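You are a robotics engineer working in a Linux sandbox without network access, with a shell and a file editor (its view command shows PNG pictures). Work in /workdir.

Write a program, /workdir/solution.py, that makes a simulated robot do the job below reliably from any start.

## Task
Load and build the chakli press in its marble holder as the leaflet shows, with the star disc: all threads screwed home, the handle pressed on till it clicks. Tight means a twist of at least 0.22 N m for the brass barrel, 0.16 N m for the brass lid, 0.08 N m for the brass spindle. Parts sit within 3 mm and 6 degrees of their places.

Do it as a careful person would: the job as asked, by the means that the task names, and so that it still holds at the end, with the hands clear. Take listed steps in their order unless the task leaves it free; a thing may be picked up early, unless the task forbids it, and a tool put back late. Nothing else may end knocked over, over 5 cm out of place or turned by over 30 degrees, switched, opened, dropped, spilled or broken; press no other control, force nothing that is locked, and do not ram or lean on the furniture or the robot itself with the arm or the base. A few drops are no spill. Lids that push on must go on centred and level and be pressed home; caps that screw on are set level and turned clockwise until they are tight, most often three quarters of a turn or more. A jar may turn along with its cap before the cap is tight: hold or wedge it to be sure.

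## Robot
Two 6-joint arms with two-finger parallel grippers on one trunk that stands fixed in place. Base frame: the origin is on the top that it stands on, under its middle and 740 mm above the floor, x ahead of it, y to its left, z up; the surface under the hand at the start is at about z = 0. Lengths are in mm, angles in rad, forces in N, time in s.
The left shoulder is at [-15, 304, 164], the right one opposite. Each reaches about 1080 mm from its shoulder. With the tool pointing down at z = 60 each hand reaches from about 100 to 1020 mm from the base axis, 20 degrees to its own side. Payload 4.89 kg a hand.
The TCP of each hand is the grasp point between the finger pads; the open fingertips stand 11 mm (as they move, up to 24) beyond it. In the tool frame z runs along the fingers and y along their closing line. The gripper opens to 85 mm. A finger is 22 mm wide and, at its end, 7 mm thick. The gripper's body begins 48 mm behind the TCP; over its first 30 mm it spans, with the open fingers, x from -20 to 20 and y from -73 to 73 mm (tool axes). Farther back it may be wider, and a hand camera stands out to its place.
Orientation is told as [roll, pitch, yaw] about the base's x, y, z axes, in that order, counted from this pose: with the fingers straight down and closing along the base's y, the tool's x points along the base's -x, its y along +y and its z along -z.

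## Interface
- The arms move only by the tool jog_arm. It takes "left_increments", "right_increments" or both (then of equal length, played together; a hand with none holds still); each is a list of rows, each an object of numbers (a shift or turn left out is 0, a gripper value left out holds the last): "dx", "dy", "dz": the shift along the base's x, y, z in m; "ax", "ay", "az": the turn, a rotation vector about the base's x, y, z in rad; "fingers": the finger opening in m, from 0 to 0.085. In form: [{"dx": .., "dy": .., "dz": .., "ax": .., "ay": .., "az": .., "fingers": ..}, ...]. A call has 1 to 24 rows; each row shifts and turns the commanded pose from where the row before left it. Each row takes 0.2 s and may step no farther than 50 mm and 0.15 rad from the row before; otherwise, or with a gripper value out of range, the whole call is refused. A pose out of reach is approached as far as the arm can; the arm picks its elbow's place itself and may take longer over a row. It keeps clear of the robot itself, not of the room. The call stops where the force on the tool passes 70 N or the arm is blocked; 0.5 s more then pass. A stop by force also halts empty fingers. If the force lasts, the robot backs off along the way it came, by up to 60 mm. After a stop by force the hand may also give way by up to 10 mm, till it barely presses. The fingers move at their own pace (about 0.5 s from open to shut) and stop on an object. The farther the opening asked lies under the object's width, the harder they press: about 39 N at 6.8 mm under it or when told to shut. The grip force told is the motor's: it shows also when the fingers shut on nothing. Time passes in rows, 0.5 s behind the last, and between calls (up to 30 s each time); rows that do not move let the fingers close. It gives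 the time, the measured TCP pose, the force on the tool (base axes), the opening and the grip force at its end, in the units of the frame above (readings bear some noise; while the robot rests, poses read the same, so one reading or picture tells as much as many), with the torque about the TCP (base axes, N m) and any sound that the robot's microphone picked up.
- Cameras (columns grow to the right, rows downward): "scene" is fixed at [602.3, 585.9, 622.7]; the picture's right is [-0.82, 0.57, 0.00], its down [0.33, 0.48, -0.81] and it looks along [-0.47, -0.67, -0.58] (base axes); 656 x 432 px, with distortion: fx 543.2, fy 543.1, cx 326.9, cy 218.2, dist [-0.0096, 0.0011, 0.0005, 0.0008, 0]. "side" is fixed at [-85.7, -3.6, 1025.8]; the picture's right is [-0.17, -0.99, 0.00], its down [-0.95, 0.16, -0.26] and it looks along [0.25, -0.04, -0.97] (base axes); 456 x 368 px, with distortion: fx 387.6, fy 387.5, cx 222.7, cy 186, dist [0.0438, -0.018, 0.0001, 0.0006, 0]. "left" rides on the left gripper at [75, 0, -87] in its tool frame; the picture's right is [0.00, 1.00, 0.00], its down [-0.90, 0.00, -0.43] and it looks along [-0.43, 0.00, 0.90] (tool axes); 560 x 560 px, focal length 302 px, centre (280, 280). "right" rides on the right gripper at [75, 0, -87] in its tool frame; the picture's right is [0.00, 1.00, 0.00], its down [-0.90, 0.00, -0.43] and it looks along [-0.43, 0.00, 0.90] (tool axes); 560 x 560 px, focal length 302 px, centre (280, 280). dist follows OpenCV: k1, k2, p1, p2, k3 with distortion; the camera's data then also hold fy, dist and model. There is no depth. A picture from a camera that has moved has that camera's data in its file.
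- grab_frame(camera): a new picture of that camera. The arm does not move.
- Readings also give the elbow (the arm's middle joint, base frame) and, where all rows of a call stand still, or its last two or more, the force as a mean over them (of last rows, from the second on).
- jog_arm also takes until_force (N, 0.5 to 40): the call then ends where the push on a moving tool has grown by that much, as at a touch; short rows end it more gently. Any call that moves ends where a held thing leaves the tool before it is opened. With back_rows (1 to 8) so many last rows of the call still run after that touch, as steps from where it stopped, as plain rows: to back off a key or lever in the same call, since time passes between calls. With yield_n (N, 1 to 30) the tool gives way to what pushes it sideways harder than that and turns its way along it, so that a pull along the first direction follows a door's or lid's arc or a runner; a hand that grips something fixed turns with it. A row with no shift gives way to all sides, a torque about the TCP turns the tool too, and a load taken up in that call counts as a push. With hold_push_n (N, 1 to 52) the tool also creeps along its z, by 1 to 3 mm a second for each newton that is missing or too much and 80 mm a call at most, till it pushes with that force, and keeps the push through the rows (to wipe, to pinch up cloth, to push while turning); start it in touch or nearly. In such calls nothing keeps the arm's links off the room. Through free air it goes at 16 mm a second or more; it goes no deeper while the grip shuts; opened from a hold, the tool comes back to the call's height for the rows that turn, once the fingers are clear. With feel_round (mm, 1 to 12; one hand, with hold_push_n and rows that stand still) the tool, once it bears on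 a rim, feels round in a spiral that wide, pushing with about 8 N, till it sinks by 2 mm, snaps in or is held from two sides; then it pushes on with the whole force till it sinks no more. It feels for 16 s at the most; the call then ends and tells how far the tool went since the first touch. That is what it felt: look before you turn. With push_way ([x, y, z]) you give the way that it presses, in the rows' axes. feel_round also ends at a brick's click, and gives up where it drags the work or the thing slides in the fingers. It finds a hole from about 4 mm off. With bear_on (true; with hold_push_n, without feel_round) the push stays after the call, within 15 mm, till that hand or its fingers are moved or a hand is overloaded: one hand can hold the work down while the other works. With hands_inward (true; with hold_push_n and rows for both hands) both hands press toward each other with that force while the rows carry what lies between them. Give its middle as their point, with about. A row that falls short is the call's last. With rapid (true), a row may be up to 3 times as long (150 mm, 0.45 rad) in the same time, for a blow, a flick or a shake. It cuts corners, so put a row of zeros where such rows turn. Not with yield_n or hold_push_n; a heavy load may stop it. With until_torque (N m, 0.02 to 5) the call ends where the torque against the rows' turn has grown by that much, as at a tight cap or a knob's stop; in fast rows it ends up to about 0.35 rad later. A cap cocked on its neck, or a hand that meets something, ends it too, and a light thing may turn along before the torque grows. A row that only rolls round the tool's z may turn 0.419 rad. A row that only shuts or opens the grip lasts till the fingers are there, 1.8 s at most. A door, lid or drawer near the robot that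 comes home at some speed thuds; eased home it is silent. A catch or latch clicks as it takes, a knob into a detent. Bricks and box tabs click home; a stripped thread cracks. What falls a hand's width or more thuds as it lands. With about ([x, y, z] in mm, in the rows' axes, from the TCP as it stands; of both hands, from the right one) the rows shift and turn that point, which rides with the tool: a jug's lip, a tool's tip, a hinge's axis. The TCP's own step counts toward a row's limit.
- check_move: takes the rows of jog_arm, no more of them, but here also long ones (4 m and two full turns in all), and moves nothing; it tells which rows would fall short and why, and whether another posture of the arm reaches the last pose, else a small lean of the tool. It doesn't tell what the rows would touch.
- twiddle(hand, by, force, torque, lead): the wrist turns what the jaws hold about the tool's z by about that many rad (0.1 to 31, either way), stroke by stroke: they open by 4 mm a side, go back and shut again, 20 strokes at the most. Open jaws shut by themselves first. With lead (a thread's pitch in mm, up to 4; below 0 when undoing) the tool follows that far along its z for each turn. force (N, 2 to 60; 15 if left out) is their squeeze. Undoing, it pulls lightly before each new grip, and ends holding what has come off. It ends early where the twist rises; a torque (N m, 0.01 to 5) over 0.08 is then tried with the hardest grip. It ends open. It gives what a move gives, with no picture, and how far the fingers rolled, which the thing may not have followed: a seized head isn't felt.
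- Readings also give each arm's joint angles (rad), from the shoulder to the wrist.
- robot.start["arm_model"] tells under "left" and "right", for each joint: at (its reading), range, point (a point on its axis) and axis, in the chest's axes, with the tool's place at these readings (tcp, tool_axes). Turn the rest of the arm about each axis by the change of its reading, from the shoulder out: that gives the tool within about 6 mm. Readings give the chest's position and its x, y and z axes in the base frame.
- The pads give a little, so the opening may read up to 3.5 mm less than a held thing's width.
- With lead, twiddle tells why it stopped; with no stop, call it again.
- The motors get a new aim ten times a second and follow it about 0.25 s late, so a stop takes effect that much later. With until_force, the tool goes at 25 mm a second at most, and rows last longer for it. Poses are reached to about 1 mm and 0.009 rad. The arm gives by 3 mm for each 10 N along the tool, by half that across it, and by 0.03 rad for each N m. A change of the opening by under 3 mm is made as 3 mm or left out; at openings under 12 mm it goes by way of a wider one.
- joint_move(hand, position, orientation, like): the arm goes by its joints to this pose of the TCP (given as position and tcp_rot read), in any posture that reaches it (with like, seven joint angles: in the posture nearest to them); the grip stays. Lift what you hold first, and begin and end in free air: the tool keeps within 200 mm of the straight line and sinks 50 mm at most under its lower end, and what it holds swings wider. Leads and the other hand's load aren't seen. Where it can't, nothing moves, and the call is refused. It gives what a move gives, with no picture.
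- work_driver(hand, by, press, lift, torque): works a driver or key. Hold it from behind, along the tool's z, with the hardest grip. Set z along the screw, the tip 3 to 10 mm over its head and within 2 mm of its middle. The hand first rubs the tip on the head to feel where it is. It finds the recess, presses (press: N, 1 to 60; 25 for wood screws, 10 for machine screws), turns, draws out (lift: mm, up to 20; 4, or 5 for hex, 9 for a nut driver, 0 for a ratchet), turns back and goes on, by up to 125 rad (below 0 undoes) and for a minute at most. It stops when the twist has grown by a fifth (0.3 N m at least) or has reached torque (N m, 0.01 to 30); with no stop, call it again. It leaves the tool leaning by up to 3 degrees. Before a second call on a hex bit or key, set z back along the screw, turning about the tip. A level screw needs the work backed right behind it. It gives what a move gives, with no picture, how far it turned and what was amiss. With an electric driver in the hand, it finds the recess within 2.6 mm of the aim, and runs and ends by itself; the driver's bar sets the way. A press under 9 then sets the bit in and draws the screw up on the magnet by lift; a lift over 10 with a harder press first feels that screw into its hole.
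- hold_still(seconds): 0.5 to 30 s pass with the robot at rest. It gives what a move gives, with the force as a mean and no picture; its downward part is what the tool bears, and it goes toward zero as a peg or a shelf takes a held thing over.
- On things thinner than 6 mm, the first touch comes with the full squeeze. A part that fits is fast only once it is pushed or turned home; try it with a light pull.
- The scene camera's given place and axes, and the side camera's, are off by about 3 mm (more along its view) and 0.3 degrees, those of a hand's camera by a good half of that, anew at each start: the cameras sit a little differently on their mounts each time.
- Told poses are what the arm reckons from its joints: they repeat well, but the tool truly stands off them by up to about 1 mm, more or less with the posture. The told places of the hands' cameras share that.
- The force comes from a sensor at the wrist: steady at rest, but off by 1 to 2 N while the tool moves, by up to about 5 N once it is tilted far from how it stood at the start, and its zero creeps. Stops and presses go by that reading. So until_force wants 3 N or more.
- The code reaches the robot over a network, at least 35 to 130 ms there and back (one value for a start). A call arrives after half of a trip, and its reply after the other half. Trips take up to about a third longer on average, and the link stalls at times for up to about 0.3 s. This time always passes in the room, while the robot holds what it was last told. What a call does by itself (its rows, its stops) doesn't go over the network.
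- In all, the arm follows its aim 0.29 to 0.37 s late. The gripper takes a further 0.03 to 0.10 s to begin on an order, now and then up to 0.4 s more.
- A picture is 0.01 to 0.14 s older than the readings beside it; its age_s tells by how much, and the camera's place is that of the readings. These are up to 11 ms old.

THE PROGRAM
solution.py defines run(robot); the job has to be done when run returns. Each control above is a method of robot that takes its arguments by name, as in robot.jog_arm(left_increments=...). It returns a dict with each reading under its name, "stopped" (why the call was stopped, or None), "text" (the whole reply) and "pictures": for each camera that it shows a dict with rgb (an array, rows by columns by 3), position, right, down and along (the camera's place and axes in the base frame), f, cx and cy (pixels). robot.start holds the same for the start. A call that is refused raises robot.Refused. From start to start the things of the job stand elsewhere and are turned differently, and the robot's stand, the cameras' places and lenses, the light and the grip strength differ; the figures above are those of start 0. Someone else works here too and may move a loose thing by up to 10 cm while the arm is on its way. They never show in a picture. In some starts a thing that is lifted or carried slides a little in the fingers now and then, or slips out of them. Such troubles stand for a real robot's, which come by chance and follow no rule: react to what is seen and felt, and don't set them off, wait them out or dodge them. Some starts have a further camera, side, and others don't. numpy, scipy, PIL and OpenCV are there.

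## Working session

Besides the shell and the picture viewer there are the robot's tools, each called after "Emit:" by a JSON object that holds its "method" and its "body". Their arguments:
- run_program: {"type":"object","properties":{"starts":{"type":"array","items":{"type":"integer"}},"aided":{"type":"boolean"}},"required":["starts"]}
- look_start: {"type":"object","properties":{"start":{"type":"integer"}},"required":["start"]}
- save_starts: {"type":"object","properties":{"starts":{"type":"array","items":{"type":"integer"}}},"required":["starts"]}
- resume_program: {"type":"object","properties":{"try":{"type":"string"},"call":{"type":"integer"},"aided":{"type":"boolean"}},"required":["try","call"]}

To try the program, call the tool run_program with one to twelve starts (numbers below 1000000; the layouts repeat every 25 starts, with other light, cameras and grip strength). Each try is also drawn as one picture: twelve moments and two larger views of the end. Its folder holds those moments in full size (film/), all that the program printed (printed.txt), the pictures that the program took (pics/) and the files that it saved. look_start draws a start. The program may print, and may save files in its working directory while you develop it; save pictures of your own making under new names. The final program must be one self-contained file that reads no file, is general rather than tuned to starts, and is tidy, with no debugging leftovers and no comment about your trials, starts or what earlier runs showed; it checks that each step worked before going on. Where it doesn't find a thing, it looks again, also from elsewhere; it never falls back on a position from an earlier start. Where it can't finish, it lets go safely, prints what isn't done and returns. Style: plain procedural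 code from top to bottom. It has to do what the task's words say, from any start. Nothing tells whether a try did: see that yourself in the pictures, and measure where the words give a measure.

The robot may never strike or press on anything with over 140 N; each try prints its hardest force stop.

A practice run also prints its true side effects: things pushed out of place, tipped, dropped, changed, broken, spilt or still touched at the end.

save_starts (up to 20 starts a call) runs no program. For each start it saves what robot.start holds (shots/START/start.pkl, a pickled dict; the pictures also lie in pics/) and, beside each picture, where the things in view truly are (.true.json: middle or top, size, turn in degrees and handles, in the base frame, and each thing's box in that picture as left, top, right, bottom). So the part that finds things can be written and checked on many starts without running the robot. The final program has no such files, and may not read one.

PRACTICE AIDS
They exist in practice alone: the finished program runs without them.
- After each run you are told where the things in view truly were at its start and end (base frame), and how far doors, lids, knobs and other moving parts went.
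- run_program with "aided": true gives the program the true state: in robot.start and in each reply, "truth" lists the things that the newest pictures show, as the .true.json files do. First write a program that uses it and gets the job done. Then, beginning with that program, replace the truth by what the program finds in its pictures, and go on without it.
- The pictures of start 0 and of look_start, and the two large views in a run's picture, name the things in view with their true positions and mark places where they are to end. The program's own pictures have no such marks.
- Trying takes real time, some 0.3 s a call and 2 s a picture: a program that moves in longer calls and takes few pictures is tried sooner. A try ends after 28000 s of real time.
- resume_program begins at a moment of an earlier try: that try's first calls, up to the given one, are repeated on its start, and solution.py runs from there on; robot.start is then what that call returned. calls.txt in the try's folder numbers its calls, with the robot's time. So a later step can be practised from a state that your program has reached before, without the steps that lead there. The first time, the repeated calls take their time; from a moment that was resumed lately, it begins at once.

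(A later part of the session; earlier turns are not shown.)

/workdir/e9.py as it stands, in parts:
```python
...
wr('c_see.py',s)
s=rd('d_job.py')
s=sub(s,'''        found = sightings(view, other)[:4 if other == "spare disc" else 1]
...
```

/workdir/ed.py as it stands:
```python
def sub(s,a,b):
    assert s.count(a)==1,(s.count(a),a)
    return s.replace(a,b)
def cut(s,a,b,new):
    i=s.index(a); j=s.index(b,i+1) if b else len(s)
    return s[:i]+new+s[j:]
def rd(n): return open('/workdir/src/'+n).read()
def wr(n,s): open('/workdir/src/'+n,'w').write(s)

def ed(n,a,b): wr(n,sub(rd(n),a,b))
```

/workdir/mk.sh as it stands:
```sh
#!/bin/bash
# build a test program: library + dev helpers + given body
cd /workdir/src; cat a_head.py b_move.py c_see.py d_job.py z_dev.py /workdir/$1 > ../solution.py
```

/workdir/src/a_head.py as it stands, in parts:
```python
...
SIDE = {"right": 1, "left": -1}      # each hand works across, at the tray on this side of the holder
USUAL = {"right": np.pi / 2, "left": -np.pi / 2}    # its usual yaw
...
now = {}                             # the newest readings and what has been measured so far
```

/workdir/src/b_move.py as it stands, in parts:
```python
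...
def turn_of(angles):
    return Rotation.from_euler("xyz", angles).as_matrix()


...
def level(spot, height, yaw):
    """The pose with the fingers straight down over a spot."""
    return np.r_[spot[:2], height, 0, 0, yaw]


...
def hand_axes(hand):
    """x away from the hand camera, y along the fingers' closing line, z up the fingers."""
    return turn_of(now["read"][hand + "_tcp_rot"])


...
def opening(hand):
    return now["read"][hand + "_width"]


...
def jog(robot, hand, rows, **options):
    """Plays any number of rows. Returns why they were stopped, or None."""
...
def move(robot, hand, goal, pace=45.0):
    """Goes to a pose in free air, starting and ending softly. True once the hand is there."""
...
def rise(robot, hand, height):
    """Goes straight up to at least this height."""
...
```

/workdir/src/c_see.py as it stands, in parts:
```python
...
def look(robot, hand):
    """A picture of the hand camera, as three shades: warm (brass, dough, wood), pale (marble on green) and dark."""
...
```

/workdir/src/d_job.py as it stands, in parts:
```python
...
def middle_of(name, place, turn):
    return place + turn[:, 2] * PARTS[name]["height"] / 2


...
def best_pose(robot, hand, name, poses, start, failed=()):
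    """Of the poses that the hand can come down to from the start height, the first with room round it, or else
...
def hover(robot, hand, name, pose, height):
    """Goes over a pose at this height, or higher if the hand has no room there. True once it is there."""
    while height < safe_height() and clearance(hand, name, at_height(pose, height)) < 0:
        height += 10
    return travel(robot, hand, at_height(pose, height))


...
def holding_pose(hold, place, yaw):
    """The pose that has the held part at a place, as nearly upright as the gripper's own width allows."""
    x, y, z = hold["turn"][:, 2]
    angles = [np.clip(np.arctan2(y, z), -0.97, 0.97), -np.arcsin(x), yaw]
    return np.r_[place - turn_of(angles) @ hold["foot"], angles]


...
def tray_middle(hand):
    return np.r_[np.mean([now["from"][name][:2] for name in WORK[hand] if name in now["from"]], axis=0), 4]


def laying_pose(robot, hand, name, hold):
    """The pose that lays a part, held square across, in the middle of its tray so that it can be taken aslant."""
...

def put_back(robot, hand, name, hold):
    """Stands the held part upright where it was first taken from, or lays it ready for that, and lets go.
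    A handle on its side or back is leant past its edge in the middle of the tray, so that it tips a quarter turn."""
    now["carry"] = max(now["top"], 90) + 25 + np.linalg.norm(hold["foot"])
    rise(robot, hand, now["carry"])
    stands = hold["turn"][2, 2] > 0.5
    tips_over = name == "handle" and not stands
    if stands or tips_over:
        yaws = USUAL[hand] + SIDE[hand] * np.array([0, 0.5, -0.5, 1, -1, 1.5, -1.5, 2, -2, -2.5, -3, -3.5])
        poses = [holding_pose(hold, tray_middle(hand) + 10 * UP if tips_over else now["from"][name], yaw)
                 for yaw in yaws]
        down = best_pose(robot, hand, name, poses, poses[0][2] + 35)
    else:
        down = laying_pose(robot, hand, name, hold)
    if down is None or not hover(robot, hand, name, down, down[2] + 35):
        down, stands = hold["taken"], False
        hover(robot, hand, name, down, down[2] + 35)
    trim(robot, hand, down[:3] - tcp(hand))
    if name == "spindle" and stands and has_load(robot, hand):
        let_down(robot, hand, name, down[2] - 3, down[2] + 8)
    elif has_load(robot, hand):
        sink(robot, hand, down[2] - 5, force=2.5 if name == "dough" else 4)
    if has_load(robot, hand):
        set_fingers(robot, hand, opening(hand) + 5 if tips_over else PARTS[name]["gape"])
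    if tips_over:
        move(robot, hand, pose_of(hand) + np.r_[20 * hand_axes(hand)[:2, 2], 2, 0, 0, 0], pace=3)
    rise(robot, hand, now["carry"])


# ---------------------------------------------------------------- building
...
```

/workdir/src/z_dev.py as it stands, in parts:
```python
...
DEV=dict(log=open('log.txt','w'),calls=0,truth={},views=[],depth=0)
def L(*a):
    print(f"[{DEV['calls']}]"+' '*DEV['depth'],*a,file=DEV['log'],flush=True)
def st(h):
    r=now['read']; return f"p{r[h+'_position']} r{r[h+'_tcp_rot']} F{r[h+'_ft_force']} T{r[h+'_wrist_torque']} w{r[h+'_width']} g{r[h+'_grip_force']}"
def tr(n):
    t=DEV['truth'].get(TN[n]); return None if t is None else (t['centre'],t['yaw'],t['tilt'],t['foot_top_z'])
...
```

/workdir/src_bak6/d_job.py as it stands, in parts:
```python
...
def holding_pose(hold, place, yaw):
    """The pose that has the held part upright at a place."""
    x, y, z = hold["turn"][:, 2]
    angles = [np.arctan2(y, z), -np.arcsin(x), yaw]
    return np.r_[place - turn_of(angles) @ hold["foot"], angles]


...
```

```bash
cd /workdir && grep -E "GRID|tray" runs/063_start125/log.txt | cut -c1-260
```

```text
[24] tray [ 182.28 -239.16    4.  ] {'ring': array([238.15, 268.88,   4.  ]), 'disc': array([128.82, 226.55,  14.  ]), 'barrel': array([237.95, 181.68,   4.  ]), 'dough': array([ 246.39, -195.24,    4.  ]), 'piston': array([ 169.63, -192.16,    4.  ]), 'lid': 
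[35] GRID -1 0.97 0 0 -4.30:119- -4.05:101- -3.80:98- -3.55:104- -3.30:83- -3.05:64- -2.80:42- -2.55:18- 1.45:33- 1.70:76- 1.95:121-
[46] GRID -1 0.97 35 0 -4.30:93- -4.05:79- -3.80:74- -3.55:79- -3.30:64- -3.05:48- -2.80:29- -2.55:7- 1.45:11OK 1.70:56- 1.95:95-
[59] GRID -1 0.97 -35 0 -4.30:126- -4.05:108- -3.80:116- -3.55:121- -3.30:98- -3.05:78- -2.80:58- -2.55:38- -2.30:7- 1.20:20- 1.45:57- 1.70:98- 1.95:130-
[70] GRID -1 0.97 0 25 -4.30:109- -4.05:93- -3.80:90- -3.55:91- -3.30:70- -3.05:52- -2.80:27- -2.55:15- 1.45:15- 1.70:55- 1.95:102-
[79] GRID -1 0.97 35 25 -4.30:85- -4.05:75- -3.80:74- -3.55:75- -3.30:54- -3.05:36- -2.80:14- 1.70:33- 1.95:84-
[92] GRID -1 0.97 -35 25 -4.30:103- -4.05:90- -3.80:100- -3.55:112- -3.30:89- -3.05:65- -2.80:50- -2.55:35- -2.30:1OK 1.20:9- 1.45:41- 1.70:79- 1.95:107-
[104] GRID -1 0.82 0 0 -4.30:104- -4.05:90- -3.80:90- -3.55:91- -3.30:75- -3.05:63- -2.80:46- -2.55:22- -2.30:6OK 1.45:18OK 1.70:59- 1.95:105-
[114] GRID -1 0.82 35 0 -4.30:81- -4.05:69- -3.80:70- -3.55:73- -3.30:61- -3.05:43- -2.80:29- -2.55:7- 1.70:42- 1.95:82-
[130] GRID -1 0.82 -35 0 -4.30:126- -4.05:100- -3.80:102- -3.55:110- -3.30:97- -3.05:78- -2.80:58- -2.55:42- -2.30:30OK -2.05:11OK -1.80:1OK -1.30:3OK 1.20:4- 1.45:41OK 1.70:80- 1.95:123-
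[141] GRID -1 0.82 0 25 -4.30:88- -4.05:91- -3.80:83- -3.55:84- -3.30:67- -3.05:52- -2.80:29- -2.55:23OK -2.30:7OK 1.70:37- 1.95:82-
[151] GRID -1 0.82 35 25 -4.30:73- -4.05:70- -3.80:72- -3.55:66- -3.30:53OK -3.05:36- -2.80:14- -2.55:2- 1.70:19- 1.95:66-
[167] GRID -1 0.82 -35 25 -4.30:103- -4.05:84- -3.80:88- -3.55:102- -3.30:88- -3.05:65- -2.80:50OK -2.55:43OK -2.30:31OK -2.05:13OK -1.80:3OK -1.55:2OK -1.30:7OK 1.45:23- 1.70:60- 1.95:101-
[178] GRID 1 0.97 0 0 -1.80:16OK -1.55:57- -1.30:85- -1.05:102- -0.80:95- -0.55:99- -0.30:107- -0.05:125- 0.20:103- 0.45:60- 0.70:11-
[187] GRID 1 0.97 35 0 -1.55:37- -1.30:74- -1.05:87- -0.80:75- -0.55:74- -0.30:79- -0.05:92- 0.20:82- 0.45:40-
[199] GRID 1 0.97 -35 0 -2.05:5- -1.80:42OK -1.55:76- -1.30:93- -1.05:114- -0.80:108- -0.55:119- -0.30:134- -0.05:142- 0.20:126- 0.45:81- 0.70:33-
[209] GRID 1 0.97 0 25 -1.80:0- -1.55:37OK -1.30:72- -1.05:92- -0.80:90- -0.55:94- -0.30:107- -0.05:120- 0.20:88- 0.45:44-
[218] GRID 1 0.97 35 25 -1.55:15OK -1.30:59- -1.05:76- -0.80:74- -0.55:72- -0.30:81- -0.05:92- 0.20:65- 0.45:22-
[229] GRID 1 0.97 -35 25 -1.80:28- -1.55:62OK -1.30:81- -1.05:96- -0.80:94- -0.55:108- -0.30:121- -0.05:122- 0.20:112- 0.45:68- 0.70:22-
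[240] GRID 1 0.82 0 0 -1.80:2OK -1.55:41- -1.30:83- -1.05:94- -0.80:89- -0.55:94- -0.30:102- -0.05:124- 0.20:100- 0.45:61- 0.70:23-
[249] GRID 1 0.82 35 0 -1.55:24OK -1.30:70- -1.05:76- -0.80:70- -0.55:69- -0.30:79- -0.05:92- 0.20:76- 0.45:38-
[265] GRID 1 0.82 -35 0 -4.30:8- -1.80:25OK -1.55:63- -1.30:89- -1.05:112- -0.80:99- -0.55:111- -0.30:123- -0.05:125- 0.20:116- 0.45:85- 0.70:47OK 0.95:21OK 1.20:6OK 1.70:1OK 1.95:7OK
[275] GRID 1 0.82 0 25 -1.55:20OK -1.30:63- -1.05:84- -0.80:85- -0.55:84- -0.30:98- -0.05:106OK 0.20:90- 0.45:53OK 0.70:19OK
[284] GRID 1 0.82 35 25 -1.55:0OK -1.30:46- -1.05:70- -0.80:69- -0.55:72- -0.30:77- -0.05:91OK 0.20:66- 0.45:28-
[301] GRID 1 0.82 -35 25 -4.30:2- -1.80:10- -1.55:44OK -1.30:75- -1.05:92- -0.80:86- -0.55:95- -0.30:106- -0.05:107- 0.20:98- 0.45:78- 0.70:44OK 0.95:22OK 1.20:8OK 1.45:2OK 1.70:3OK 1.95:8OK
```

```bash
cd /workdir && cp -r src src_bak7 && python3 - <<'EOF'
from ed import *
ed('d_job.py','''    """The pose that has the held part at a place, as nearly upright as the gripper's own width allows."""
    x, y, z = hold["turn"][:, 2]
    angles = [np.clip(np.arctan2(y, z), -0.97, 0.97), -np.arcsin(x), yaw]
''','''    """The pose that has the held part upright at a place."""
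    x, y, z = hold["turn"][:, 2]
    angles = [np.arctan2(y, z), -np.arcsin(x), yaw]
''')
s=rd('d_job.py')
a=s.index('def put_back('); b=s.index('    if down is None or not hover(')
s=s[:a]+'''def tipping_poses(hand, hold):
    """Poses that lean the handle on its tray just past its edge, so that it tips off its side or its back."""
    _, y, z = hold["turn"][:, 2]
    hub, spot = middle_of("handle", hold["foot"], hold["turn"]), tray_middle(hand) + [-30, -22 * SIDE[hand], 14]
    yaws = USUAL[hand] + 0.15 * np.array(sorted(range(-12, 22), key=abs))
    return [np.r_[spot - turn_of([roll, 0, yaw]) @ hub, roll, 0, yaw]
            for yaw, roll in product(yaws, [0.84 * np.sign(y)] if z > -0.5 else [0.97, -0.97])]


def put_back(robot, hand, name, hold):
    """Stands the held part upright where it was first taken from, or brings it a step nearer to that, and lets go."""
    now["carry"] = max(now["top"], 90) + 25 + np.linalg.norm(hold["foot"])
    rise(robot, hand, now["carry"])
    stands = hold["turn"][2, 2] > 0.5
    tips_over = name == "handle" and not stands
    if stands or tips_over:
        yaws = USUAL[hand] + SIDE[hand] * np.array([0, 0.5, -0.5, 1, -1, 1.5, -1.5, 2, -2, -2.5, -3, -3.5])
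        poses = [holding_pose(hold, now["from"][name], yaw) for yaw in yaws] if stands else tipping_poses(hand, hold)
        down = best_pose(robot, hand, name, poses, poses[0][2] + 35)
    else:
        down = laying_pose(robot, hand, name, hold)
'''+s[b:]
wr('d_job.py',s)
ed('d_job.py','''2, 0, 0, 0], pace=3)
''','''2, 0, 0, 0], pace=3)
        rise(robot, hand, 70)
        move(robot, hand, level(down, 100, down[5]))
''')
EOF
awk 'length>120' src/[a-d]*.py; python3 res.py 060_start125 421; grep -n "handle" runs/042_start90/log.txt | cut -c1-220 | head -20
```

```text
1:[0] NOTE plan {'piston': 0.86, 'handle': 0.72, 'ring': 0.33, 'disc': 0.94}
249:[643] ===== handle t 902.3
250:[648]   sightings handle [(0.99, [98.2, -216.9, 0.8], 0), (0.99, [98.2, -216.9, 0.8], 0), (0.99, [98.2, -216.9, 0.8], 0)] TRUE ([100.0, -217.0, 13.0], -91.0, 0, [4.0, 22.0])
251:[654]   sightings handle [(0.97, [99.5, -216.2, 3.8], 0), (0.97, [99.5, -216.2, 3.8], 0), (0.97, [99.5, -216.2, 3.8], 0)] TRUE ([100.0, -217.0, 13.0], -91.0, 0, [4.0, 22.0])
252:[654]  find_part handle  [99.5, -216.3, 13.0] yaw 89.7 TRUE ([100.0, -217.0, 13.0], -91.0, 0, [4.0, 22.0])
254:[662] take handle (array([  0.71,  -0.  , -27.4 ]), 3.137) p[99.6, -215.6, 31.4] r[0.0, 0.002, -1.572] F[-0.1, -0.6, -0.2] T[0.08, -0.05, -0.01] w22.1 g42.1 TRUE (array([  1.44,   0.4 , -27.4 ]), 0)
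256:[667]  NOTE dropped handle ([153.0, -232.0, 13.0], -102.0, 180, [4.0, 22.0])
261:[674] follow_slide False NOTE slide handle foot0 [  0.71  -0.   -27.4 ] foot [  0.71  -0.   -27.4 ] TRUE (array([ 165.58,  -29.9 , -229.17]), 180) p[183.1, -66.9, 233.5] r[0.0, 0.002, -1.572] F[-0.3, -1.0, -0.5] T[0.
262:[681]   sightings handle [(0.99, [151.8, -232.2, 0.8], 0), (0.99, [151.8, -232.2, 0.8], 0), (0.99, [151.8, -232.2, 0.8], 0)] TRUE ([153.0, -232.0, 13.0], -102.0, 180, [4.0, 22.0])
263:[689]   sightings handle [(0.97, [151.9, -230.9, 3.6], 0), (0.97, [151.9, -230.9, 3.6], 0)] TRUE ([153.0, -232.0, 13.0], -102.0, 180, [4.0, 22.0])
264:[689]  find_part handle  [151.9, -231.0, 13.0] yaw 77.6 TRUE ([153.0, -232.0, 13.0], -102.0, 180, [4.0, 22.0])
266:[697] take handle (array([ -0.03,   0.  , -28.3 ]), 3.141) p[151.9, -231.1, 32.3] r[-0.004, 0.003, -1.786] F[-0.3, -0.8, -0.2] T[0.1, -0.07, -0.01] w22.1 g41.8 TRUE (array([  0.92,   0.37, -28.3 ]), 179)
268:[701] follow_slide True NOTE slide handle foot0 [ -0.03   0.   -28.3 ] foot [ -0.03   0.   -28.3 ] TRUE (array([  1.16,  -0.04, -28.3 ]), 180) p[183.0, -67.9, 234.3] r[0.002, 0.003, -1.573] F[-0.4, -1.2, -1.0] T[0.17
270:[703] follow_slide True NOTE slide handle foot0 [ -0.03   0.   -28.3 ] foot [ -0.03   0.   -28.3 ] TRUE (array([  0.91,  -0.11, -28.6 ]), 180) p[183.2, 7.9, 234.6] r[0.0, 0.0, -1.665] F[-0.2, -1.1, -1.3] T[0.17, -0.0
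278:[713] follow_slide True NOTE slide handle foot0 [ -0.03   0.   -28.3 ] foot [ -0.03   0.   -28.3 ] TRUE (array([  1.14,   0.7 , -28.8 ]), 180) p[182.3, -67.9, 233.8] r[0.0, 0.002, -1.574] F[-0.2, -0.1, -1.2] T[0.01, 
280:[715] follow_slide True NOTE slide handle foot0 [ -0.03   0.   -28.3 ] foot [ -0.03   0.   -28.3 ] TRUE (array([  1.66,   0.46, -28.6 ]), 180) p[182.7, 7.7, 234.6] r[0.0, 0.0, -1.667] F[0.1, -0.9, -1.2] T[0.14, -0.03
288:[726] follow_slide True NOTE slide handle foot0 [ -0.03   0.   -28.3 ] foot [ -0.03   0.   -28.3 ] TRUE (array([  1.47,   0.77, -28.11]), 179) p[182.3, -67.4, 235.1] r[-0.004, -0.007, -1.569] F[-0.1, -0.5, -0.9] T[0.
290:[728] follow_slide True NOTE slide handle foot0 [ -0.03   0.   -28.3 ] foot [ -0.03   0.   -28.3 ] TRUE (array([  1.8 ,   0.28, -27.79]), 180) p[182.9, 7.7, 234.8] r[-0.001, 0.006, -1.667] F[0.0, -1.1, -1.2] T[0.16, 
298:[739] follow_slide True NOTE slide handle foot0 [ -0.03   0.   -28.3 ] foot [ -0.03   0.   -28.3 ] TRUE (array([  1.46,   0.6 , -27.9 ]), 180) p[182.4, -67.6, 233.9] r[0.0, 0.003, -1.569] F[0.0, -0.3, -1.2] T[0.04, -
300:[741] follow_slide True NOTE slide handle foot0 [ -0.03   0.   -28.3 ] foot [ -0.03   0.   -28.3 ] TRUE (array([  1.26,   0.71, -28.4 ]), 180) p[182.3, 7.3, 234.4] r[0.006, 0.002, -1.668] F[-0.2, -0.9, -1.2] T[0.12, 
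```

Emit:
{"method": "resume_program", "body": {"try": "060_start125", "call": 421, "aided": true}}

```text
start 125: the program ran to its end; ended at 753 s after 88 calls; force stops 0; side effects: none; picture: runs/064_start125/film.png
truly, at the start (base frame, mm): marble holder middle [182.0, 2.0, 11.0], turned -83.0 degrees; brass ring middle [239.0, 269.0, 13.0], turned -90.0 degrees; star disc middle [130.0, 227.0, 15.0], turned -90.0 degrees; chilled dough log middle [248.0, -195.0, 32.0], turned -92.0 degrees; brass piston middle [171.0, -192.0, 16.0], turned -92.0 degrees; brass barrel middle [239.0, 182.0, 47.0], turned -90.0 degrees; brass lid middle [164.0, -282.0, 16.0], turned -92.0 degrees; brass spindle middle [244.0, -288.0, 45.0], turned -92.0 degrees; wooden handle middle [91.0, -237.0, 13.0], turned -92.0 degrees; press leaflet middle [483.0, -21.0, 133.0], turned -96.0 degrees; spindle tray middle [171.0, -240.0, 13.0], turned -92.0 degrees
truly, at the end (base frame, mm): marble holder middle [181.0, 2.0, 11.0], turned -83.0 degrees; brass ring middle [181.0, 2.0, 23.0], turned -85.0 degrees; brass barrel middle [181.0, 2.0, 61.0], turned -102.0 degrees; brass lid middle [181.0, 2.0, 106.0], turned -95.0 degrees; brass spindle middle [181.0, 2.0, 145.0], turned -93.0 degrees; wooden handle middle [181.0, 2.0, 183.0], turned -88.0 degrees; ribbon disc middle [105.0, 172.0, 15.0], turned -90.0 degrees; press leaflet middle [483.0, -21.0, 133.0], turned -96.0 degrees; disc tray middle [177.0, 227.0, 7.0], turned -90.0 degrees; spindle tray middle [171.0, -240.0, 13.0], turned -92.0 degrees; sev disc middle [105.0, 282.0, 15.0], turned -90.0 degrees
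handle None
```

```bash
cd /workdir && cut -c1-220 runs/064_start125/log.txt | sed -n 1,22p; python3 res.py 042_start90 674
```

```text
[0] ===== handle t 640.1
[4]   sightings handle [(0.93, [99.7, -230.3, 3.3], 0), (0.93, [99.7, -230.3, 3.3], 0), (0.93, [99.7, -230.3, 3.3], 0)] TRUE ([102.0, -230.0, 15.0], -100.0, 90, [2.0, 28.0])
[5]   check: left hand would fall short: row 5, 6 (row 5: the arm would meet the other arm; short by 3.0 mm and 0.0 rad; no clear posture reaches the last pose from here; it
[13]   sightings handle [(0.87, [100.3, -230.4, 5.0], 0), (0.87, [100.3, -230.4, 5.0], 0), (0.82, [100.5, -230.0, 0.8], 0)] TRUE ([102.0, -230.0, 15.0], -100.0, 90, [2.0, 28.0])
[13]  find_part handle  [100.3, -230.6, 14.6] yaw 80.6 axis [-0.99  0.16 -0.  ] tilt 90 TRUE ([102.0, -230.0, 15.0], -100.0, 90, [2.0, 28.0])
[19]  sink False to 41.6 p[100.3, -230.0, 41.7] r[-0.003, -0.002, -1.733] F[-0.5, 1.1, 0.3] T[-0.14, -0.08, 0.02] w38.0 g0.1
[20] take handle (array([  0.61,   0.  , -27.24]), 3.139) p[100.4, -230.0, 41.9] r[-0.003, -0.002, -1.733] F[-0.3, 1.1, 0.9] T[-0.16, -0.07, 0.02] w18.0 g27.0 TRUE (array([ -0.98,  -0.48, -35.9 ]), 90)
[25]  best_pose  [ 174.33 -231.53   29.5    -0.84    0.     -2.17] clear [-11, -11, -9, -8, -4, -2, 2, 7, -29, 20, -55, 35, -72, 38, -76, 43, -71, 53, -78, 71, -74, 81, -67, 94, -36, -35, -49, -53, -46, -31, -14, 6, 26, 
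[32]   jog 17 {'dz': -0.001} p[173.9, -231.8, 35.7] r[-0.84, 0.0, -2.168] F[0.3, 1.5, 1.5] T[-0.2, 0.0, 0.16] w18.0 g26.0  the force on the tool changed by as much as was asked; the commanded  
[32]  sink True to 24.5 p[173.9, -231.8, 35.7] r[-0.84, 0.0, -2.168] F[0.3, 1.5, 1.5] T[-0.2, 0.0, 0.16] w18.0 g26.0
[40] put_back NOTE handle ([166.0, -225.0, 13.0], -123.0, 0, [4.0, 22.0])
[44]   sightings handle [(0.99, [164.5, -225.2, 0.2], 0), (0.99, [164.5, -225.2, 0.2], 0), (0.99, [164.5, -225.2, 0.2], 0)] TRUE ([166.0, -225.0, 13.0], -123.0, 0, [4.0, 22.0])
[52]   sightings handle [(0.96, [164.4, -225.0, 2.6], 0), (0.96, [164.4, -225.0, 2.6], 0)] TRUE ([166.0, -225.0, 13.0], -123.0, 0, [4.0, 22.0])
[52]  find_part handle  [164.4, -225.2, 13.0] yaw 57.1 TRUE ([166.0, -225.0, 13.0], -123.0, 0, [4.0, 22.0])
[58]  sink False to 32.0 p[164.7, -225.2, 31.3] r[0.002, 0.0, -2.144] F[0.2, 0.4, 0.2] T[-0.05, 0.04, 0.02] w38.4 g0.0
[60] take handle (array([  0.1,  -0. , -27.2]), 3.141) p[164.6, -225.2, 31.2] r[0.002, 0.0, -2.144] F[0.0, 0.5, 0.6] T[-0.06, 0.03, 0.01] w22.0 g38.4 TRUE (array([ -0.38,   0.19, -27.2 ]), 1)
[64] sightings holder [(0.99, [180.0, 1.7, 0.2], 0)] TRUE ([181.0, 2.0, 11.0], -83.0, 0, [0.0, 22.0])
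[64] follow_slide True  handle foot0 [  0.1  -0.  -27.2] foot [  0.1  -0.  -27.2] TRUE (array([ -0.3 ,  -0.27, -27.4 ]), 1) p[180.4, -73.3, 233.4] r[-0.007, 0.0, -1.571] F[-0.2, 0.3, -1.0] T[-0.03, -0.03, 0.02] w22.0 g38
[64] aim [180.11   1.4 ] holder [180.01   1.74   0.  ] socket 37.0
[66] follow_slide True  handle foot0 [  0.1  -0.  -27.2] foot [  0.1  -0.  -27.2] TRUE (array([ -0.9 ,  -0.22, -27.2 ]), 0) p[180.2, 1.1, 233.2] r[0.007, 0.001, -1.449] F[0.1, 0.5, -0.7] T[-0.06, 0.01, 0.01] w22.0 g38.1
[70]   jog 18 {'dz': -0.001} p[180.6, 1.1, 202.3] r[0.003, -0.003, -1.449] F[1.4, 0.6, 0.5] T[-0.01, -0.07, 0.01] w22.0 g38.4  the force on the tool changed by as much as was asked; the commanded  
[70]  sink True to 199.7 p[180.6, 1.1, 202.3] r[0.003, -0.003, -1.449] F[1.4, 0.6, 0.5] T[-0.01, -0.07, 0.01] w22.0 g38.4
```

Emit:
{"method": "resume_program", "body": {"try": "042_start90", "call": 674, "aided": true}}

```text
start 90: the program ran to its end; ended at 1376 s after 318 calls; force stops 0; side effects: none; picture: runs/065_start90/film.png
truly, at the start (base frame, mm): marble holder middle [183.0, 6.0, 11.0], turned -96.0 degrees; brass ring middle [245.0, 268.0, 13.0], turned -89.0 degrees; star disc middle [137.0, 224.0, 15.0], turned -89.0 degrees; chilled dough log middle [256.0, -171.0, 32.0], turned -91.0 degrees; brass piston middle [179.0, -170.0, 16.0], turned -91.0 degrees; brass barrel middle [246.0, 181.0, 47.0], turned -89.0 degrees; brass lid middle [175.0, -260.0, 16.0], turned -91.0 degrees; brass spindle middle [255.0, -264.0, 45.0], turned -91.0 degrees; wooden handle middle [100.0, -217.0, 13.0], turned -91.0 degrees; press leaflet middle [482.0, 23.0, 133.0], turned -92.0 degrees; spindle tray middle [180.0, -218.0, 13.0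], turned -91.0 degrees
truly, at the end (base frame, mm): marble holder middle [183.0, 7.0, 11.0], turned -96.0 degrees; brass ring middle [183.0, 7.0, 23.0], turned -98.0 degrees; star disc middle [183.0, 7.0, 18.0], turned -56.0 degrees; chilled dough log middle [183.0, 8.0, 47.0], turned -90.0 degrees; brass piston middle [183.0, 8.0, 87.0], turned -100.0 degrees; brass barrel middle [183.0, 7.0, 61.0], turned -96.0 degrees; brass lid middle [183.0, 7.0, 106.0], turned -93.0 degrees; brass spindle middle [183.0, 7.0, 145.0], turned -91.0 degrees; wooden handle middle [178.0, -196.0, 13.0], turned -88.0 degrees; spindle tray middle [174.0, -220.0, 13.0], turned -90.0 degrees; press leaflet middle [482.0, 23.0, 133.0], turned -92.0 degrees
handle it could not be set in its place
```

```bash
cd /workdir && grep -v "check:" runs/065_start90/log.txt | grep -v sightings | cut -c1-240 | sed -n 1,60p
```

```text
[0] ===== handle t 930.9
[12]  find_part handle  [151.9, -231.2, 13.0] yaw 77.6 axis [ 0.  0. -1.] tilt 180 TRUE ([153.0, -232.0, 13.0], -102.0, 180, [4.0, 22.0])
[18]  sink False to 39.9 p[152.2, -231.9, 39.6] r[0.0, 0.0, -1.789] F[-0.3, -0.6, -0.2] T[0.09, -0.06, 0.0] w38.1 g0.1
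[19] take handle (array([ -0.63,  -0.  , -17.6 ]), -3.139) p[152.2, -231.9, 39.6] r[0.0, 0.0, -1.789] F[-0.2, -0.7, 0.1] T[0.1, -0.06, -0.02] w22.1 g38.1 TRUE (array([  0.14,  -0.17, -35.6 ]), 180)
[32]   jog 16 {'dz': -0.001} p[139.7, -193.5, 32.3] r[0.972, 0.0, -1.571] F[0.0, -0.2, 2.0] T[-0.06, 0.02, -0.03] w22.1 g37.7  the force on the tool changed by as much as was asked; the commanded  
[32]  sink True to 28.0 p[139.7, -193.5, 32.3] r[0.972, 0.0, -1.571] F[0.0, -0.2, 2.0] T[-0.06, 0.02, -0.03] w22.1 g37.7
[40] put_back NOTE handle ([176.0, -194.0, 13.0], -88.0, 180, [4.0, 22.0])
[52]  find_part handle  [175.2, -192.7, 13.0] yaw 91.9 axis [-0.  0. -1.] tilt 180 TRUE ([176.0, -194.0, 13.0], -88.0, 180, [4.0, 22.0])
[58]  sink False to 39.9 p[175.0, -192.7, 39.8] r[0.002, -0.003, -1.534] F[0.1, -0.5, 0.0] T[0.09, 0.0, 0.0] w38.1 g0.2
[59] take handle (array([ -0.06,   0.  , -17.7 ]), 3.138) p[175.0, -192.7, 39.7] r[0.002, -0.003, -1.534] F[-0.1, -0.5, 0.0] T[0.08, -0.05, 0.0] w22.1 g37.1 TRUE (array([  1.26,   0.9 , -35.71]), 180)
[71]   jog 17 {'dz': -0.001} p[140.7, -193.7, 32.5] r[0.969, 0.004, -1.569] F[0.1, 0.1, 2.4] T[-0.08, 0.06, -0.06] w22.1 g38.4  the force on the tool changed by as much as was asked; the commanded  
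[71]  sink True to 28.1 p[140.7, -193.7, 32.5] r[0.969, 0.004, -1.569] F[0.1, 0.1, 2.4] T[-0.08, 0.06, -0.06] w22.1 g38.4
[79] put_back NOTE handle ([175.0, -195.0, 13.0], -90.0, 180, [4.0, 22.0])
[92]  find_part handle  [174.5, -194.0, 13.0] yaw 90.5 axis [-0.  0. -1.] tilt 180 TRUE ([175.0, -195.0, 13.0], -90.0, 180, [4.0, 22.0])
[98]  sink False to 39.9 p[174.5, -193.7, 39.7] r[-0.002, -0.003, -1.567] F[-0.2, -0.7, -0.1] T[0.11, -0.05, -0.02] w38.1 g0.1
[99] take handle (array([  0.26,   0.  , -17.6 ]), -3.137) p[174.5, -193.7, 39.6] r[-0.002, -0.003, -1.567] F[-0.1, -0.9, -0.1] T[0.12, -0.05, -0.01] w22.1 g37.7 TRUE (array([  1.22,   0.55, -35.6 ]), 180)
[112]   jog 17 {'dz': -0.001} p[140.1, -192.5, 32.2] r[0.97, -0.001, -1.574] F[0.1, -0.4, 2.0] T[-0.01, 0.05, 0.01] w22.1 g36.8  the force on the tool changed by as much as was asked; the commanded  
[112]  sink True to 28.0 p[140.1, -192.5, 32.2] r[0.97, -0.001, -1.574] F[0.1, -0.4, 2.0] T[-0.01, 0.05, 0.01] w22.1 g36.8
[120] put_back NOTE handle ([176.0, -194.0, 13.0], -87.0, 180, [4.0, 22.0])
[133]  find_part handle  [175.1, -192.8, 13.0] yaw 93.6 axis [-0.  0. -1.] tilt 180 TRUE ([176.0, -194.0, 13.0], -87.0, 180, [4.0, 22.0])
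[139]  sink False to 40.0 p[175.3, -192.9, 39.6] r[-0.005, -0.002, -1.508] F[-0.4, -0.5, -0.2] T[0.08, -0.08, 0.02] w38.1 g0.1
[140] take handle (array([ -0.11,  -0.  , -17.6 ]), 3.141) p[175.3, -192.9, 39.6] r[-0.005, -0.002, -1.508] F[-0.5, -0.5, -0.1] T[0.06, -0.06, 0.01] w22.1 g36.7 TRUE (array([  1.09,   0.76, -35.6 ]), 180)
[153]   jog 17 {'dz': -0.001} p[139.4, -193.2, 32.4] r[0.965, -0.004, -1.571] F[-0.3, -0.1, 2.4] T[-0.08, 0.04, -0.06] w22.1 g38.2  the force on the tool changed by as much as was asked; the commanded  
[153]  sink True to 28.0 p[139.4, -193.2, 32.4] r[0.965, -0.004, -1.571] F[-0.3, -0.1, 2.4] T[-0.08, 0.04, -0.06] w22.1 g38.2
[161] put_back NOTE handle ([176.0, -195.0, 13.0], -90.0, 180, [4.0, 22.0])
[173]  find_part handle  [175.0, -193.4, 13.0] yaw 89.9 axis [-0.  0. -1.] tilt 180 TRUE ([176.0, -195.0, 13.0], -90.0, 180, [4.0, 22.0])
[179]  sink False to 39.9 p[174.9, -192.9, 39.8] r[0.0, 0.003, -1.578] F[-0.2, -0.6, -0.4] T[0.08, -0.06, -0.02] w37.6 g0.1
[180] take handle (array([  0.58,   0.  , -17.8 ]), -3.136) p[174.9, -192.9, 39.8] r[0.0, 0.003, -1.578] F[-0.5, -0.7, -0.3] T[0.1, -0.07, -0.03] w22.1 g37.5 TRUE (array([  2.18,   0.12, -35.79]), 180)
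[192]   jog 17 {'dz': -0.001} p[139.6, -192.9, 32.5] r[0.969, -0.003, -1.569] F[-0.3, 0.1, 2.0] T[-0.09, 0.04, -0.09] w22.1 g38.2  the force on the tool changed by as much as was asked; the commanded  
[192]  sink True to 28.1 p[139.6, -192.9, 32.5] r[0.969, -0.003, -1.569] F[-0.3, 0.1, 2.0] T[-0.09, 0.04, -0.09] w22.1 g38.2
[200] put_back NOTE handle ([175.0, -195.0, 13.0], -89.0, 180, [4.0, 22.0])
[212]  find_part handle  [174.0, -193.5, 13.0] yaw 91.1 axis [-0.  0. -1.] tilt 180 TRUE ([175.0, -195.0, 13.0], -89.0, 180, [4.0, 22.0])
[218]  sink False to 40.0 p[174.4, -193.4, 40.1] r[0.002, 0.003, -1.553] F[-0.3, 0.1, -0.3] T[0.0, -0.06, -0.02] w38.1 g0.1
[219] take handle (array([  0.14,  -0.  , -18.1 ]), 3.135) p[174.4, -193.4, 40.1] r[0.002, 0.003, -1.544] F[0.0, -0.2, -0.1] T[0.04, -0.02, 0.0] w22.1 g37.5 TRUE (array([  1.7,   0.5, -36.1]), 180)
[231]   jog 17 {'dz': -0.001} p[140.0, -193.6, 32.5] r[0.97, 0.003, -1.574] F[-0.1, 0.1, 2.5] T[-0.09, 0.02, -0.07] w22.1 g36.3  the force on the tool changed by as much as was asked; the commanded  
[231]  sink True to 28.3 p[140.0, -193.6, 32.5] r[0.97, 0.003, -1.574] F[-0.1, 0.1, 2.5] T[-0.09, 0.02, -0.07] w22.1 g36.3
[239] put_back NOTE handle ([177.0, -195.0, 13.0], -89.0, 180, [4.0, 22.0])
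[251]  find_part handle  [176.0, -194.0, 13.0] yaw 91.2 axis [-0.  0. -1.] tilt 180 TRUE ([177.0, -195.0, 13.0], -89.0, 180, [4.0, 22.0])
[257]  sink False to 39.9 p[175.9, -194.0, 40.1] r[0.005, 0.002, -1.553] F[-0.1, -0.1, -0.7] T[0.01, -0.03, -0.02] w37.6 g0.0
[258] take handle (array([  0.09,   0.  , -18.1 ]), 3.136) p[175.8, -194.0, 40.1] r[0.003, 0.002, -1.545] F[-0.4, -0.4, -0.3] T[0.02, -0.06, -0.03] w22.1 g38.2 TRUE (array([  1.06,   0.09, -36.1 ]), 179)
[270]   jog 17 {'dz': -0.001} p[140.6, -193.3, 32.3] r[0.973, 0.002, -1.569] F[0.1, 0.3, 2.4] T[-0.11, 0.02, -0.09] w22.1 g38.2  the force on the tool changed by as much as was asked; the commanded  
[270]  sink True to 28.3 p[140.6, -193.3, 32.3] r[0.973, 0.002, -1.569] F[0.1, 0.3, 2.4] T[-0.11, 0.02, -0.09] w22.1 g38.2
[278] put_back NOTE handle ([176.0, -195.0, 13.0], -89.0, 180, [4.0, 22.0])
[290]  find_part handle  [175.3, -193.5, 13.0] yaw 90.7 axis [-0.  0. -1.] tilt 180 TRUE ([176.0, -195.0, 13.0], -89.0, 180, [4.0, 22.0])
[296]  sink False to 39.9 p[175.8, -193.2, 40.3] r[0.003, -0.003, -1.557] F[0.1, 0.0, -0.3] T[-0.01, -0.05, -0.01] w37.6 g0.0
[297] take handle (array([  0.24,  -0.  , -18.3 ]), 3.141) p[175.8, -193.2, 40.3] r[0.003, -0.003, -1.557] F[0.0, 0.1, 0.0] T[-0.02, -0.06, -0.02] w22.1 g37.5 TRUE (array([  1.72,   0.09, -36.31]), 179)
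[309]   jog 16 {'dz': -0.001} p[140.2, -193.8, 32.5] r[0.974, 0.0, -1.569] F[-0.4, 0.4, 2.5] T[-0.11, 0.03, -0.12] w22.1 g37.3  the force on the tool changed by as much as was asked; the commanded  
[309]  sink True to 28.5 p[140.2, -193.8, 32.5] r[0.974, 0.0, -1.569] F[-0.4, 0.4, 2.5] T[-0.11, 0.03, -0.12] w22.1 g37.3
[317] put_back NOTE handle ([178.0, -196.0, 13.0], -88.0, 180, [4.0, 22.0])
[317] PRINT handle it could not be set in its place
[318] END t 1375.8
```

```bash
cd /workdir && python3 - <<'EOF'
from ed import *
ed('d_job.py','opening(hand) + 5 if tips_over','opening(hand) + 3.5 if tips_over')
ed('d_job.py','np.r_[20 * hand_axes(hand)[:2, 2], 2, 0, 0, 0], pace=3)','np.r_[25 * hand_axes(hand)[:2, 2], 0, 0, 0, 0], pace=5)')
ed('d_job.py','[0.97, -0.97])]','[1.05, -1.05])]')
EOF
python3 res.py 042_start90 674
```

```text
(no output)
```

Emit:
{"method": "resume_program", "body": {"try": "042_start90", "call": 674, "aided": true}}

```text
start 90: the program ran to its end; ended at 1358 s after 324 calls; force stops 0; side effects: none; picture: runs/066_start90/film.png
truly, at the start (base frame, mm): marble holder middle [183.0, 6.0, 11.0], turned -96.0 degrees; brass ring middle [245.0, 268.0, 13.0], turned -89.0 degrees; star disc middle [137.0, 224.0, 15.0], turned -89.0 degrees; chilled dough log middle [256.0, -171.0, 32.0], turned -91.0 degrees; brass piston middle [179.0, -170.0, 16.0], turned -91.0 degrees; brass barrel middle [246.0, 181.0, 47.0], turned -89.0 degrees; brass lid middle [175.0, -260.0, 16.0], turned -91.0 degrees; brass spindle middle [255.0, -264.0, 45.0], turned -91.0 degrees; wooden handle middle [100.0, -217.0, 13.0], turned -91.0 degrees; press leaflet middle [482.0, 23.0, 133.0], turned -92.0 degrees; spindle tray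 middle [180.0, -218.0, 13.0], turned -91.0 degrees
truly, at the end (base frame, mm): marble holder middle [183.0, 7.0, 11.0], turned -96.0 degrees; brass ring middle [183.0, 7.0, 23.0], turned -98.0 degrees; brass barrel middle [183.0, 7.0, 61.0], turned -96.0 degrees; brass lid middle [183.0, 7.0, 106.0], turned -93.0 degrees; brass spindle middle [183.0, 7.0, 145.0], turned -91.0 degrees; wooden handle middle [183.0, 7.0, 183.0], turned -96.0 degrees; ribbon disc middle [114.0, 170.0, 15.0], turned -88.0 degrees; press leaflet middle [482.0, 23.0, 133.0], turned -92.0 degrees; disc tray middle [183.0, 229.0, 7.0], turned -88.0 degrees; spindle tray middle [134.0, -220.0, 13.0], turned -89.0 degrees; sev disc middle [111.0, 280.0, 15.0], turned -88.0 degrees
handle None
```

```bash
cd /workdir && grep -v "check:" runs/066_start90/log.txt | grep -v sightings | cut -c1-240 | sed -n 1,24p
```

```text
[0] ===== handle t 930.9
[12]  find_part handle  [151.8, -231.2, 13.0] yaw 77.7 axis [-0.  0. -1.] tilt 180 TRUE ([153.0, -232.0, 13.0], -102.0, 180, [4.0, 22.0])
[19]  sink False to 39.9 p[151.6, -230.5, 40.2] r[0.003, 0.002, -1.786] F[-0.4, -0.7, -0.1] T[0.12, -0.07, -0.01] w38.1 g0.0
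[20] take handle (array([  0.58,   0.  , -18.2 ]), 3.141) p[151.6, -230.6, 40.2] r[0.003, 0.002, -1.786] F[-0.3, -0.8, 0.1] T[0.1, -0.07, -0.02] w22.1 g36.5 TRUE (array([  1.34,   0.61, -36.2 ]), 180)
[32]   jog 17 {'dz': -0.0009} p[138.6, -192.9, 36.1] r[1.039, 0.004, -1.572] F[0.0, 0.3, 3.1] T[-0.04, 0.25, -0.04] w22.1 g37.1  the force on the tool changed by as much as was asked; the commanded  
[32]  sink True to 26.6 p[138.6, -192.9, 36.1] r[1.039, 0.004, -1.572] F[0.0, 0.3, 3.1] T[-0.04, 0.25, -0.04] w22.1 g37.1
[36]  !!MOVED spindle tray [180.0, -218.0, 13.0] -91.0 -> [177.0, -218.0, 13.0] -90.0 0 [0.0, 26.0]
[37]   !!MOVED spindle tray [177.0, -218.0, 13.0] -90.0 -> [163.0, -218.0, 13.0] -90.0 0 [0.0, 26.0]
[40] put_back NOTE handle ([155.0, -194.0, 13.0], -89.0, 180, [4.0, 22.0])
[52]  find_part handle  [154.2, -193.0, 13.0] yaw 91.0 axis [-0.  0. -1.] tilt 180 TRUE ([155.0, -194.0, 13.0], -89.0, 180, [4.0, 22.0])
[58]  sink False to 39.9 p[154.1, -193.5, 39.5] r[-0.002, 0.004, -1.552] F[0.0, -0.7, -0.1] T[0.12, -0.03, -0.01] w37.6 g0.2
[59] take handle (array([ -0.4,   0. , -17.5]), 3.14) p[154.1, -193.5, 39.5] r[-0.002, 0.004, -1.552] F[0.0, -0.1, 0.2] T[0.07, -0.03, -0.02] w22.1 g37.7 TRUE (array([  0.62,   0.94, -35.5 ]), 180)
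[72]   jog 16 {'dz': -0.001} p[138.7, -194.1, 32.0] r[1.052, -0.004, -1.569] F[-0.3, -0.6, 2.3] T[-0.1, 0.08, -0.06] w22.1 g37.8  the force on the tool changed by as much as was asked; the commanded  
[72]  sink True to 26.2 p[138.7, -194.1, 32.0] r[1.052, -0.004, -1.569] F[-0.3, -0.6, 2.3] T[-0.1, 0.08, -0.06] w22.1 g37.8
[77]   !!MOVED spindle tray [163.0, -218.0, 13.0] -90.0 -> [145.0, -219.0, 13.0] -90.0 0 [0.0, 26.0]
[80] put_back NOTE handle ([156.0, -196.0, 13.0], -89.0, 180, [4.0, 22.0])
[92]  find_part handle  [155.6, -194.3, 13.0] yaw 90.7 axis [-0.  0. -1.] tilt 180 TRUE ([156.0, -196.0, 13.0], -89.0, 180, [4.0, 22.0])
[98]  sink False to 39.9 p[155.3, -194.8, 40.4] r[0.0, 0.0, -1.56] F[-0.2, -0.5, 0.0] T[0.09, -0.04, -0.02] w38.1 g0.1
[99] take handle (array([ -0.46,   0.  , -18.3 ]), -3.14) p[155.3, -194.8, 40.3] r[0.0, 0.0, -1.56] F[-0.1, -0.8, 0.2] T[0.12, 0.0, -0.02] w22.1 g37.8 TRUE (array([  1.21,   0.69, -36.3 ]), 180)
[111]   jog 16 {'dz': -0.001} p[138.6, -194.5, 31.9] r[1.051, 0.0, -1.569] F[-0.2, -0.3, 2.1] T[-0.06, 0.06, -0.05] w22.1 g36.6  the force on the tool changed by as much as was asked; the commanded  
[111]  sink True to 26.6 p[138.6, -194.5, 31.9] r[1.051, 0.0, -1.569] F[-0.2, -0.3, 2.1] T[-0.06, 0.06, -0.05] w22.1 g36.6
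[116]   !!MOVED spindle tray [144.0, -219.0, 13.0] -90.0 -> [141.0, -219.0, 13.0] -90.0 0 [0.0, 26.0]
[119] put_back NOTE handle ([174.0, -195.0, 13.0], -90.0, 180, [4.0, 22.0])
[131]  find_part handle  [172.9, -194.2, 13.0] yaw 90.2 axis [-0.  0. -1.] tilt 180 TRUE ([174.0, -195.0, 13.0], -90.0, 180, [4.0, 22.0])
```

```bash
cd /workdir && python3 - <<'EOF'
from ed import *
ed('d_job.py','[1.05, -1.05])]','[0.97, -0.97])]')
EOF
cat > ex1.py <<'EOF'
_move=move
def move(robot,h,goal,pace=45.0):
    if pace!=5: return _move(robot,h,goal,pace)
    look(robot,h); L('STEP open',tr('handle'),st(h))
    way=hand_axes(h)[:2,2]; way=way/np.linalg.norm(way)
    for k in range(8):
        jog(robot,h,[dict(dx=way[0]*0.002,dy=way[1]*0.002)]); look(robot,h); L('STEP',k,tr('handle'),st(h))
    DEV['n']=DEV.get('n',0)+1
    if DEV['n']==2: raise SystemError
EOF
python3 res.py 042_start90 674 ex1.py
```

```text
(no output)
```

Emit:
{"method": "resume_program", "body": {"try": "042_start90", "call": 674, "aided": true}}

```text
start 90: the program ran to its end; ended at 1048 s after 108 calls; force stops 0; side effects: press tray b is still touched; picture: runs/067_start90/film.png
truly, at the start (base frame, mm): marble holder middle [183.0, 6.0, 11.0], turned -96.0 degrees; brass ring middle [245.0, 268.0, 13.0], turned -89.0 degrees; star disc middle [137.0, 224.0, 15.0], turned -89.0 degrees; chilled dough log middle [256.0, -171.0, 32.0], turned -91.0 degrees; brass piston middle [179.0, -170.0, 16.0], turned -91.0 degrees; brass barrel middle [246.0, 181.0, 47.0], turned -89.0 degrees; brass lid middle [175.0, -260.0, 16.0], turned -91.0 degrees; brass spindle middle [255.0, -264.0, 45.0], turned -91.0 degrees; wooden handle middle [100.0, -217.0, 13.0], turned -91.0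 degrees; press leaflet middle [482.0, 23.0, 133.0], turned -92.0 degrees; spindle tray middle [180.0, -218.0, 13.0], turned -91.0 degrees
truly, at the end (base frame, mm): marble holder middle [183.0, 7.0, 11.0], turned -96.0 degrees; brass ring middle [183.0, 7.0, 23.0], turned -98.0 degrees; brass barrel middle [183.0, 7.0, 61.0], turned -96.0 degrees; brass lid middle [183.0, 7.0, 106.0], turned -93.0 degrees; brass spindle middle [183.0, 7.0, 145.0], turned -91.0 degrees; wooden handle middle [174.0, -195.0, 13.0], turned -88.0 degrees; spindle tray middle [176.0, -219.0, 13.0], turned -90.0 degrees; ribbon disc middle [114.0, 170.0, 15.0], turned -88.0 degrees; press leaflet middle [482.0, 23.0, 133.0], turned -92.0 degrees; disc tray middle [183.0, 229.0, 7.0], turned -88.0 degrees
Traceback (most recent call last):
  File "solution.py", line 1206, in run
    try: _run(Spy(robot))
         ~~~~^^^^^^^^^^^^
  File "solution.py", line 1220, in _run
    amiss=do_step(robot,h,to_do[0]); print(to_do[0],amiss)
  File "solution.py", line 1198, in do_step
    return _do_step(robot,h,n)
  File "solution.py", line 1064, in do_step
    if deliver(robot, hand, name, hold):
       ~~~~~~~^^^^^^^^^^^^^^^^^^^^^^^^^
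  File "solution.py", line 951, in deliver
    put_back(robot, hand, name, hold)
    ~~~~~~~~^^^^^^^^^^^^^^^^^^^^^^^^^
  File "solution.py", line 1156, in g
    try: r=f(*a,**k)
           ~^^^^^^^^
  File "solution.py", line 865, in put_back
    move(robot, hand, pose_of(hand) + np.r_[25 * hand_axes(hand)[:2, 2], 0, 0, 0, 0], pace=5)
    ~~~~^^^^^^^^^^^^^^^^^^^^^^^^^^^^^^^^^^^^^^^^^^^^^^^^^^^^^^^^^^^^^^^^^^^^^^^^^^^^^^^^^^^^^
  File "solution.py", line 1231, in move
    if DEV['n']==2: raise SystemError
                    ^^^^^^^^^^^^^^^^^
SystemError
```

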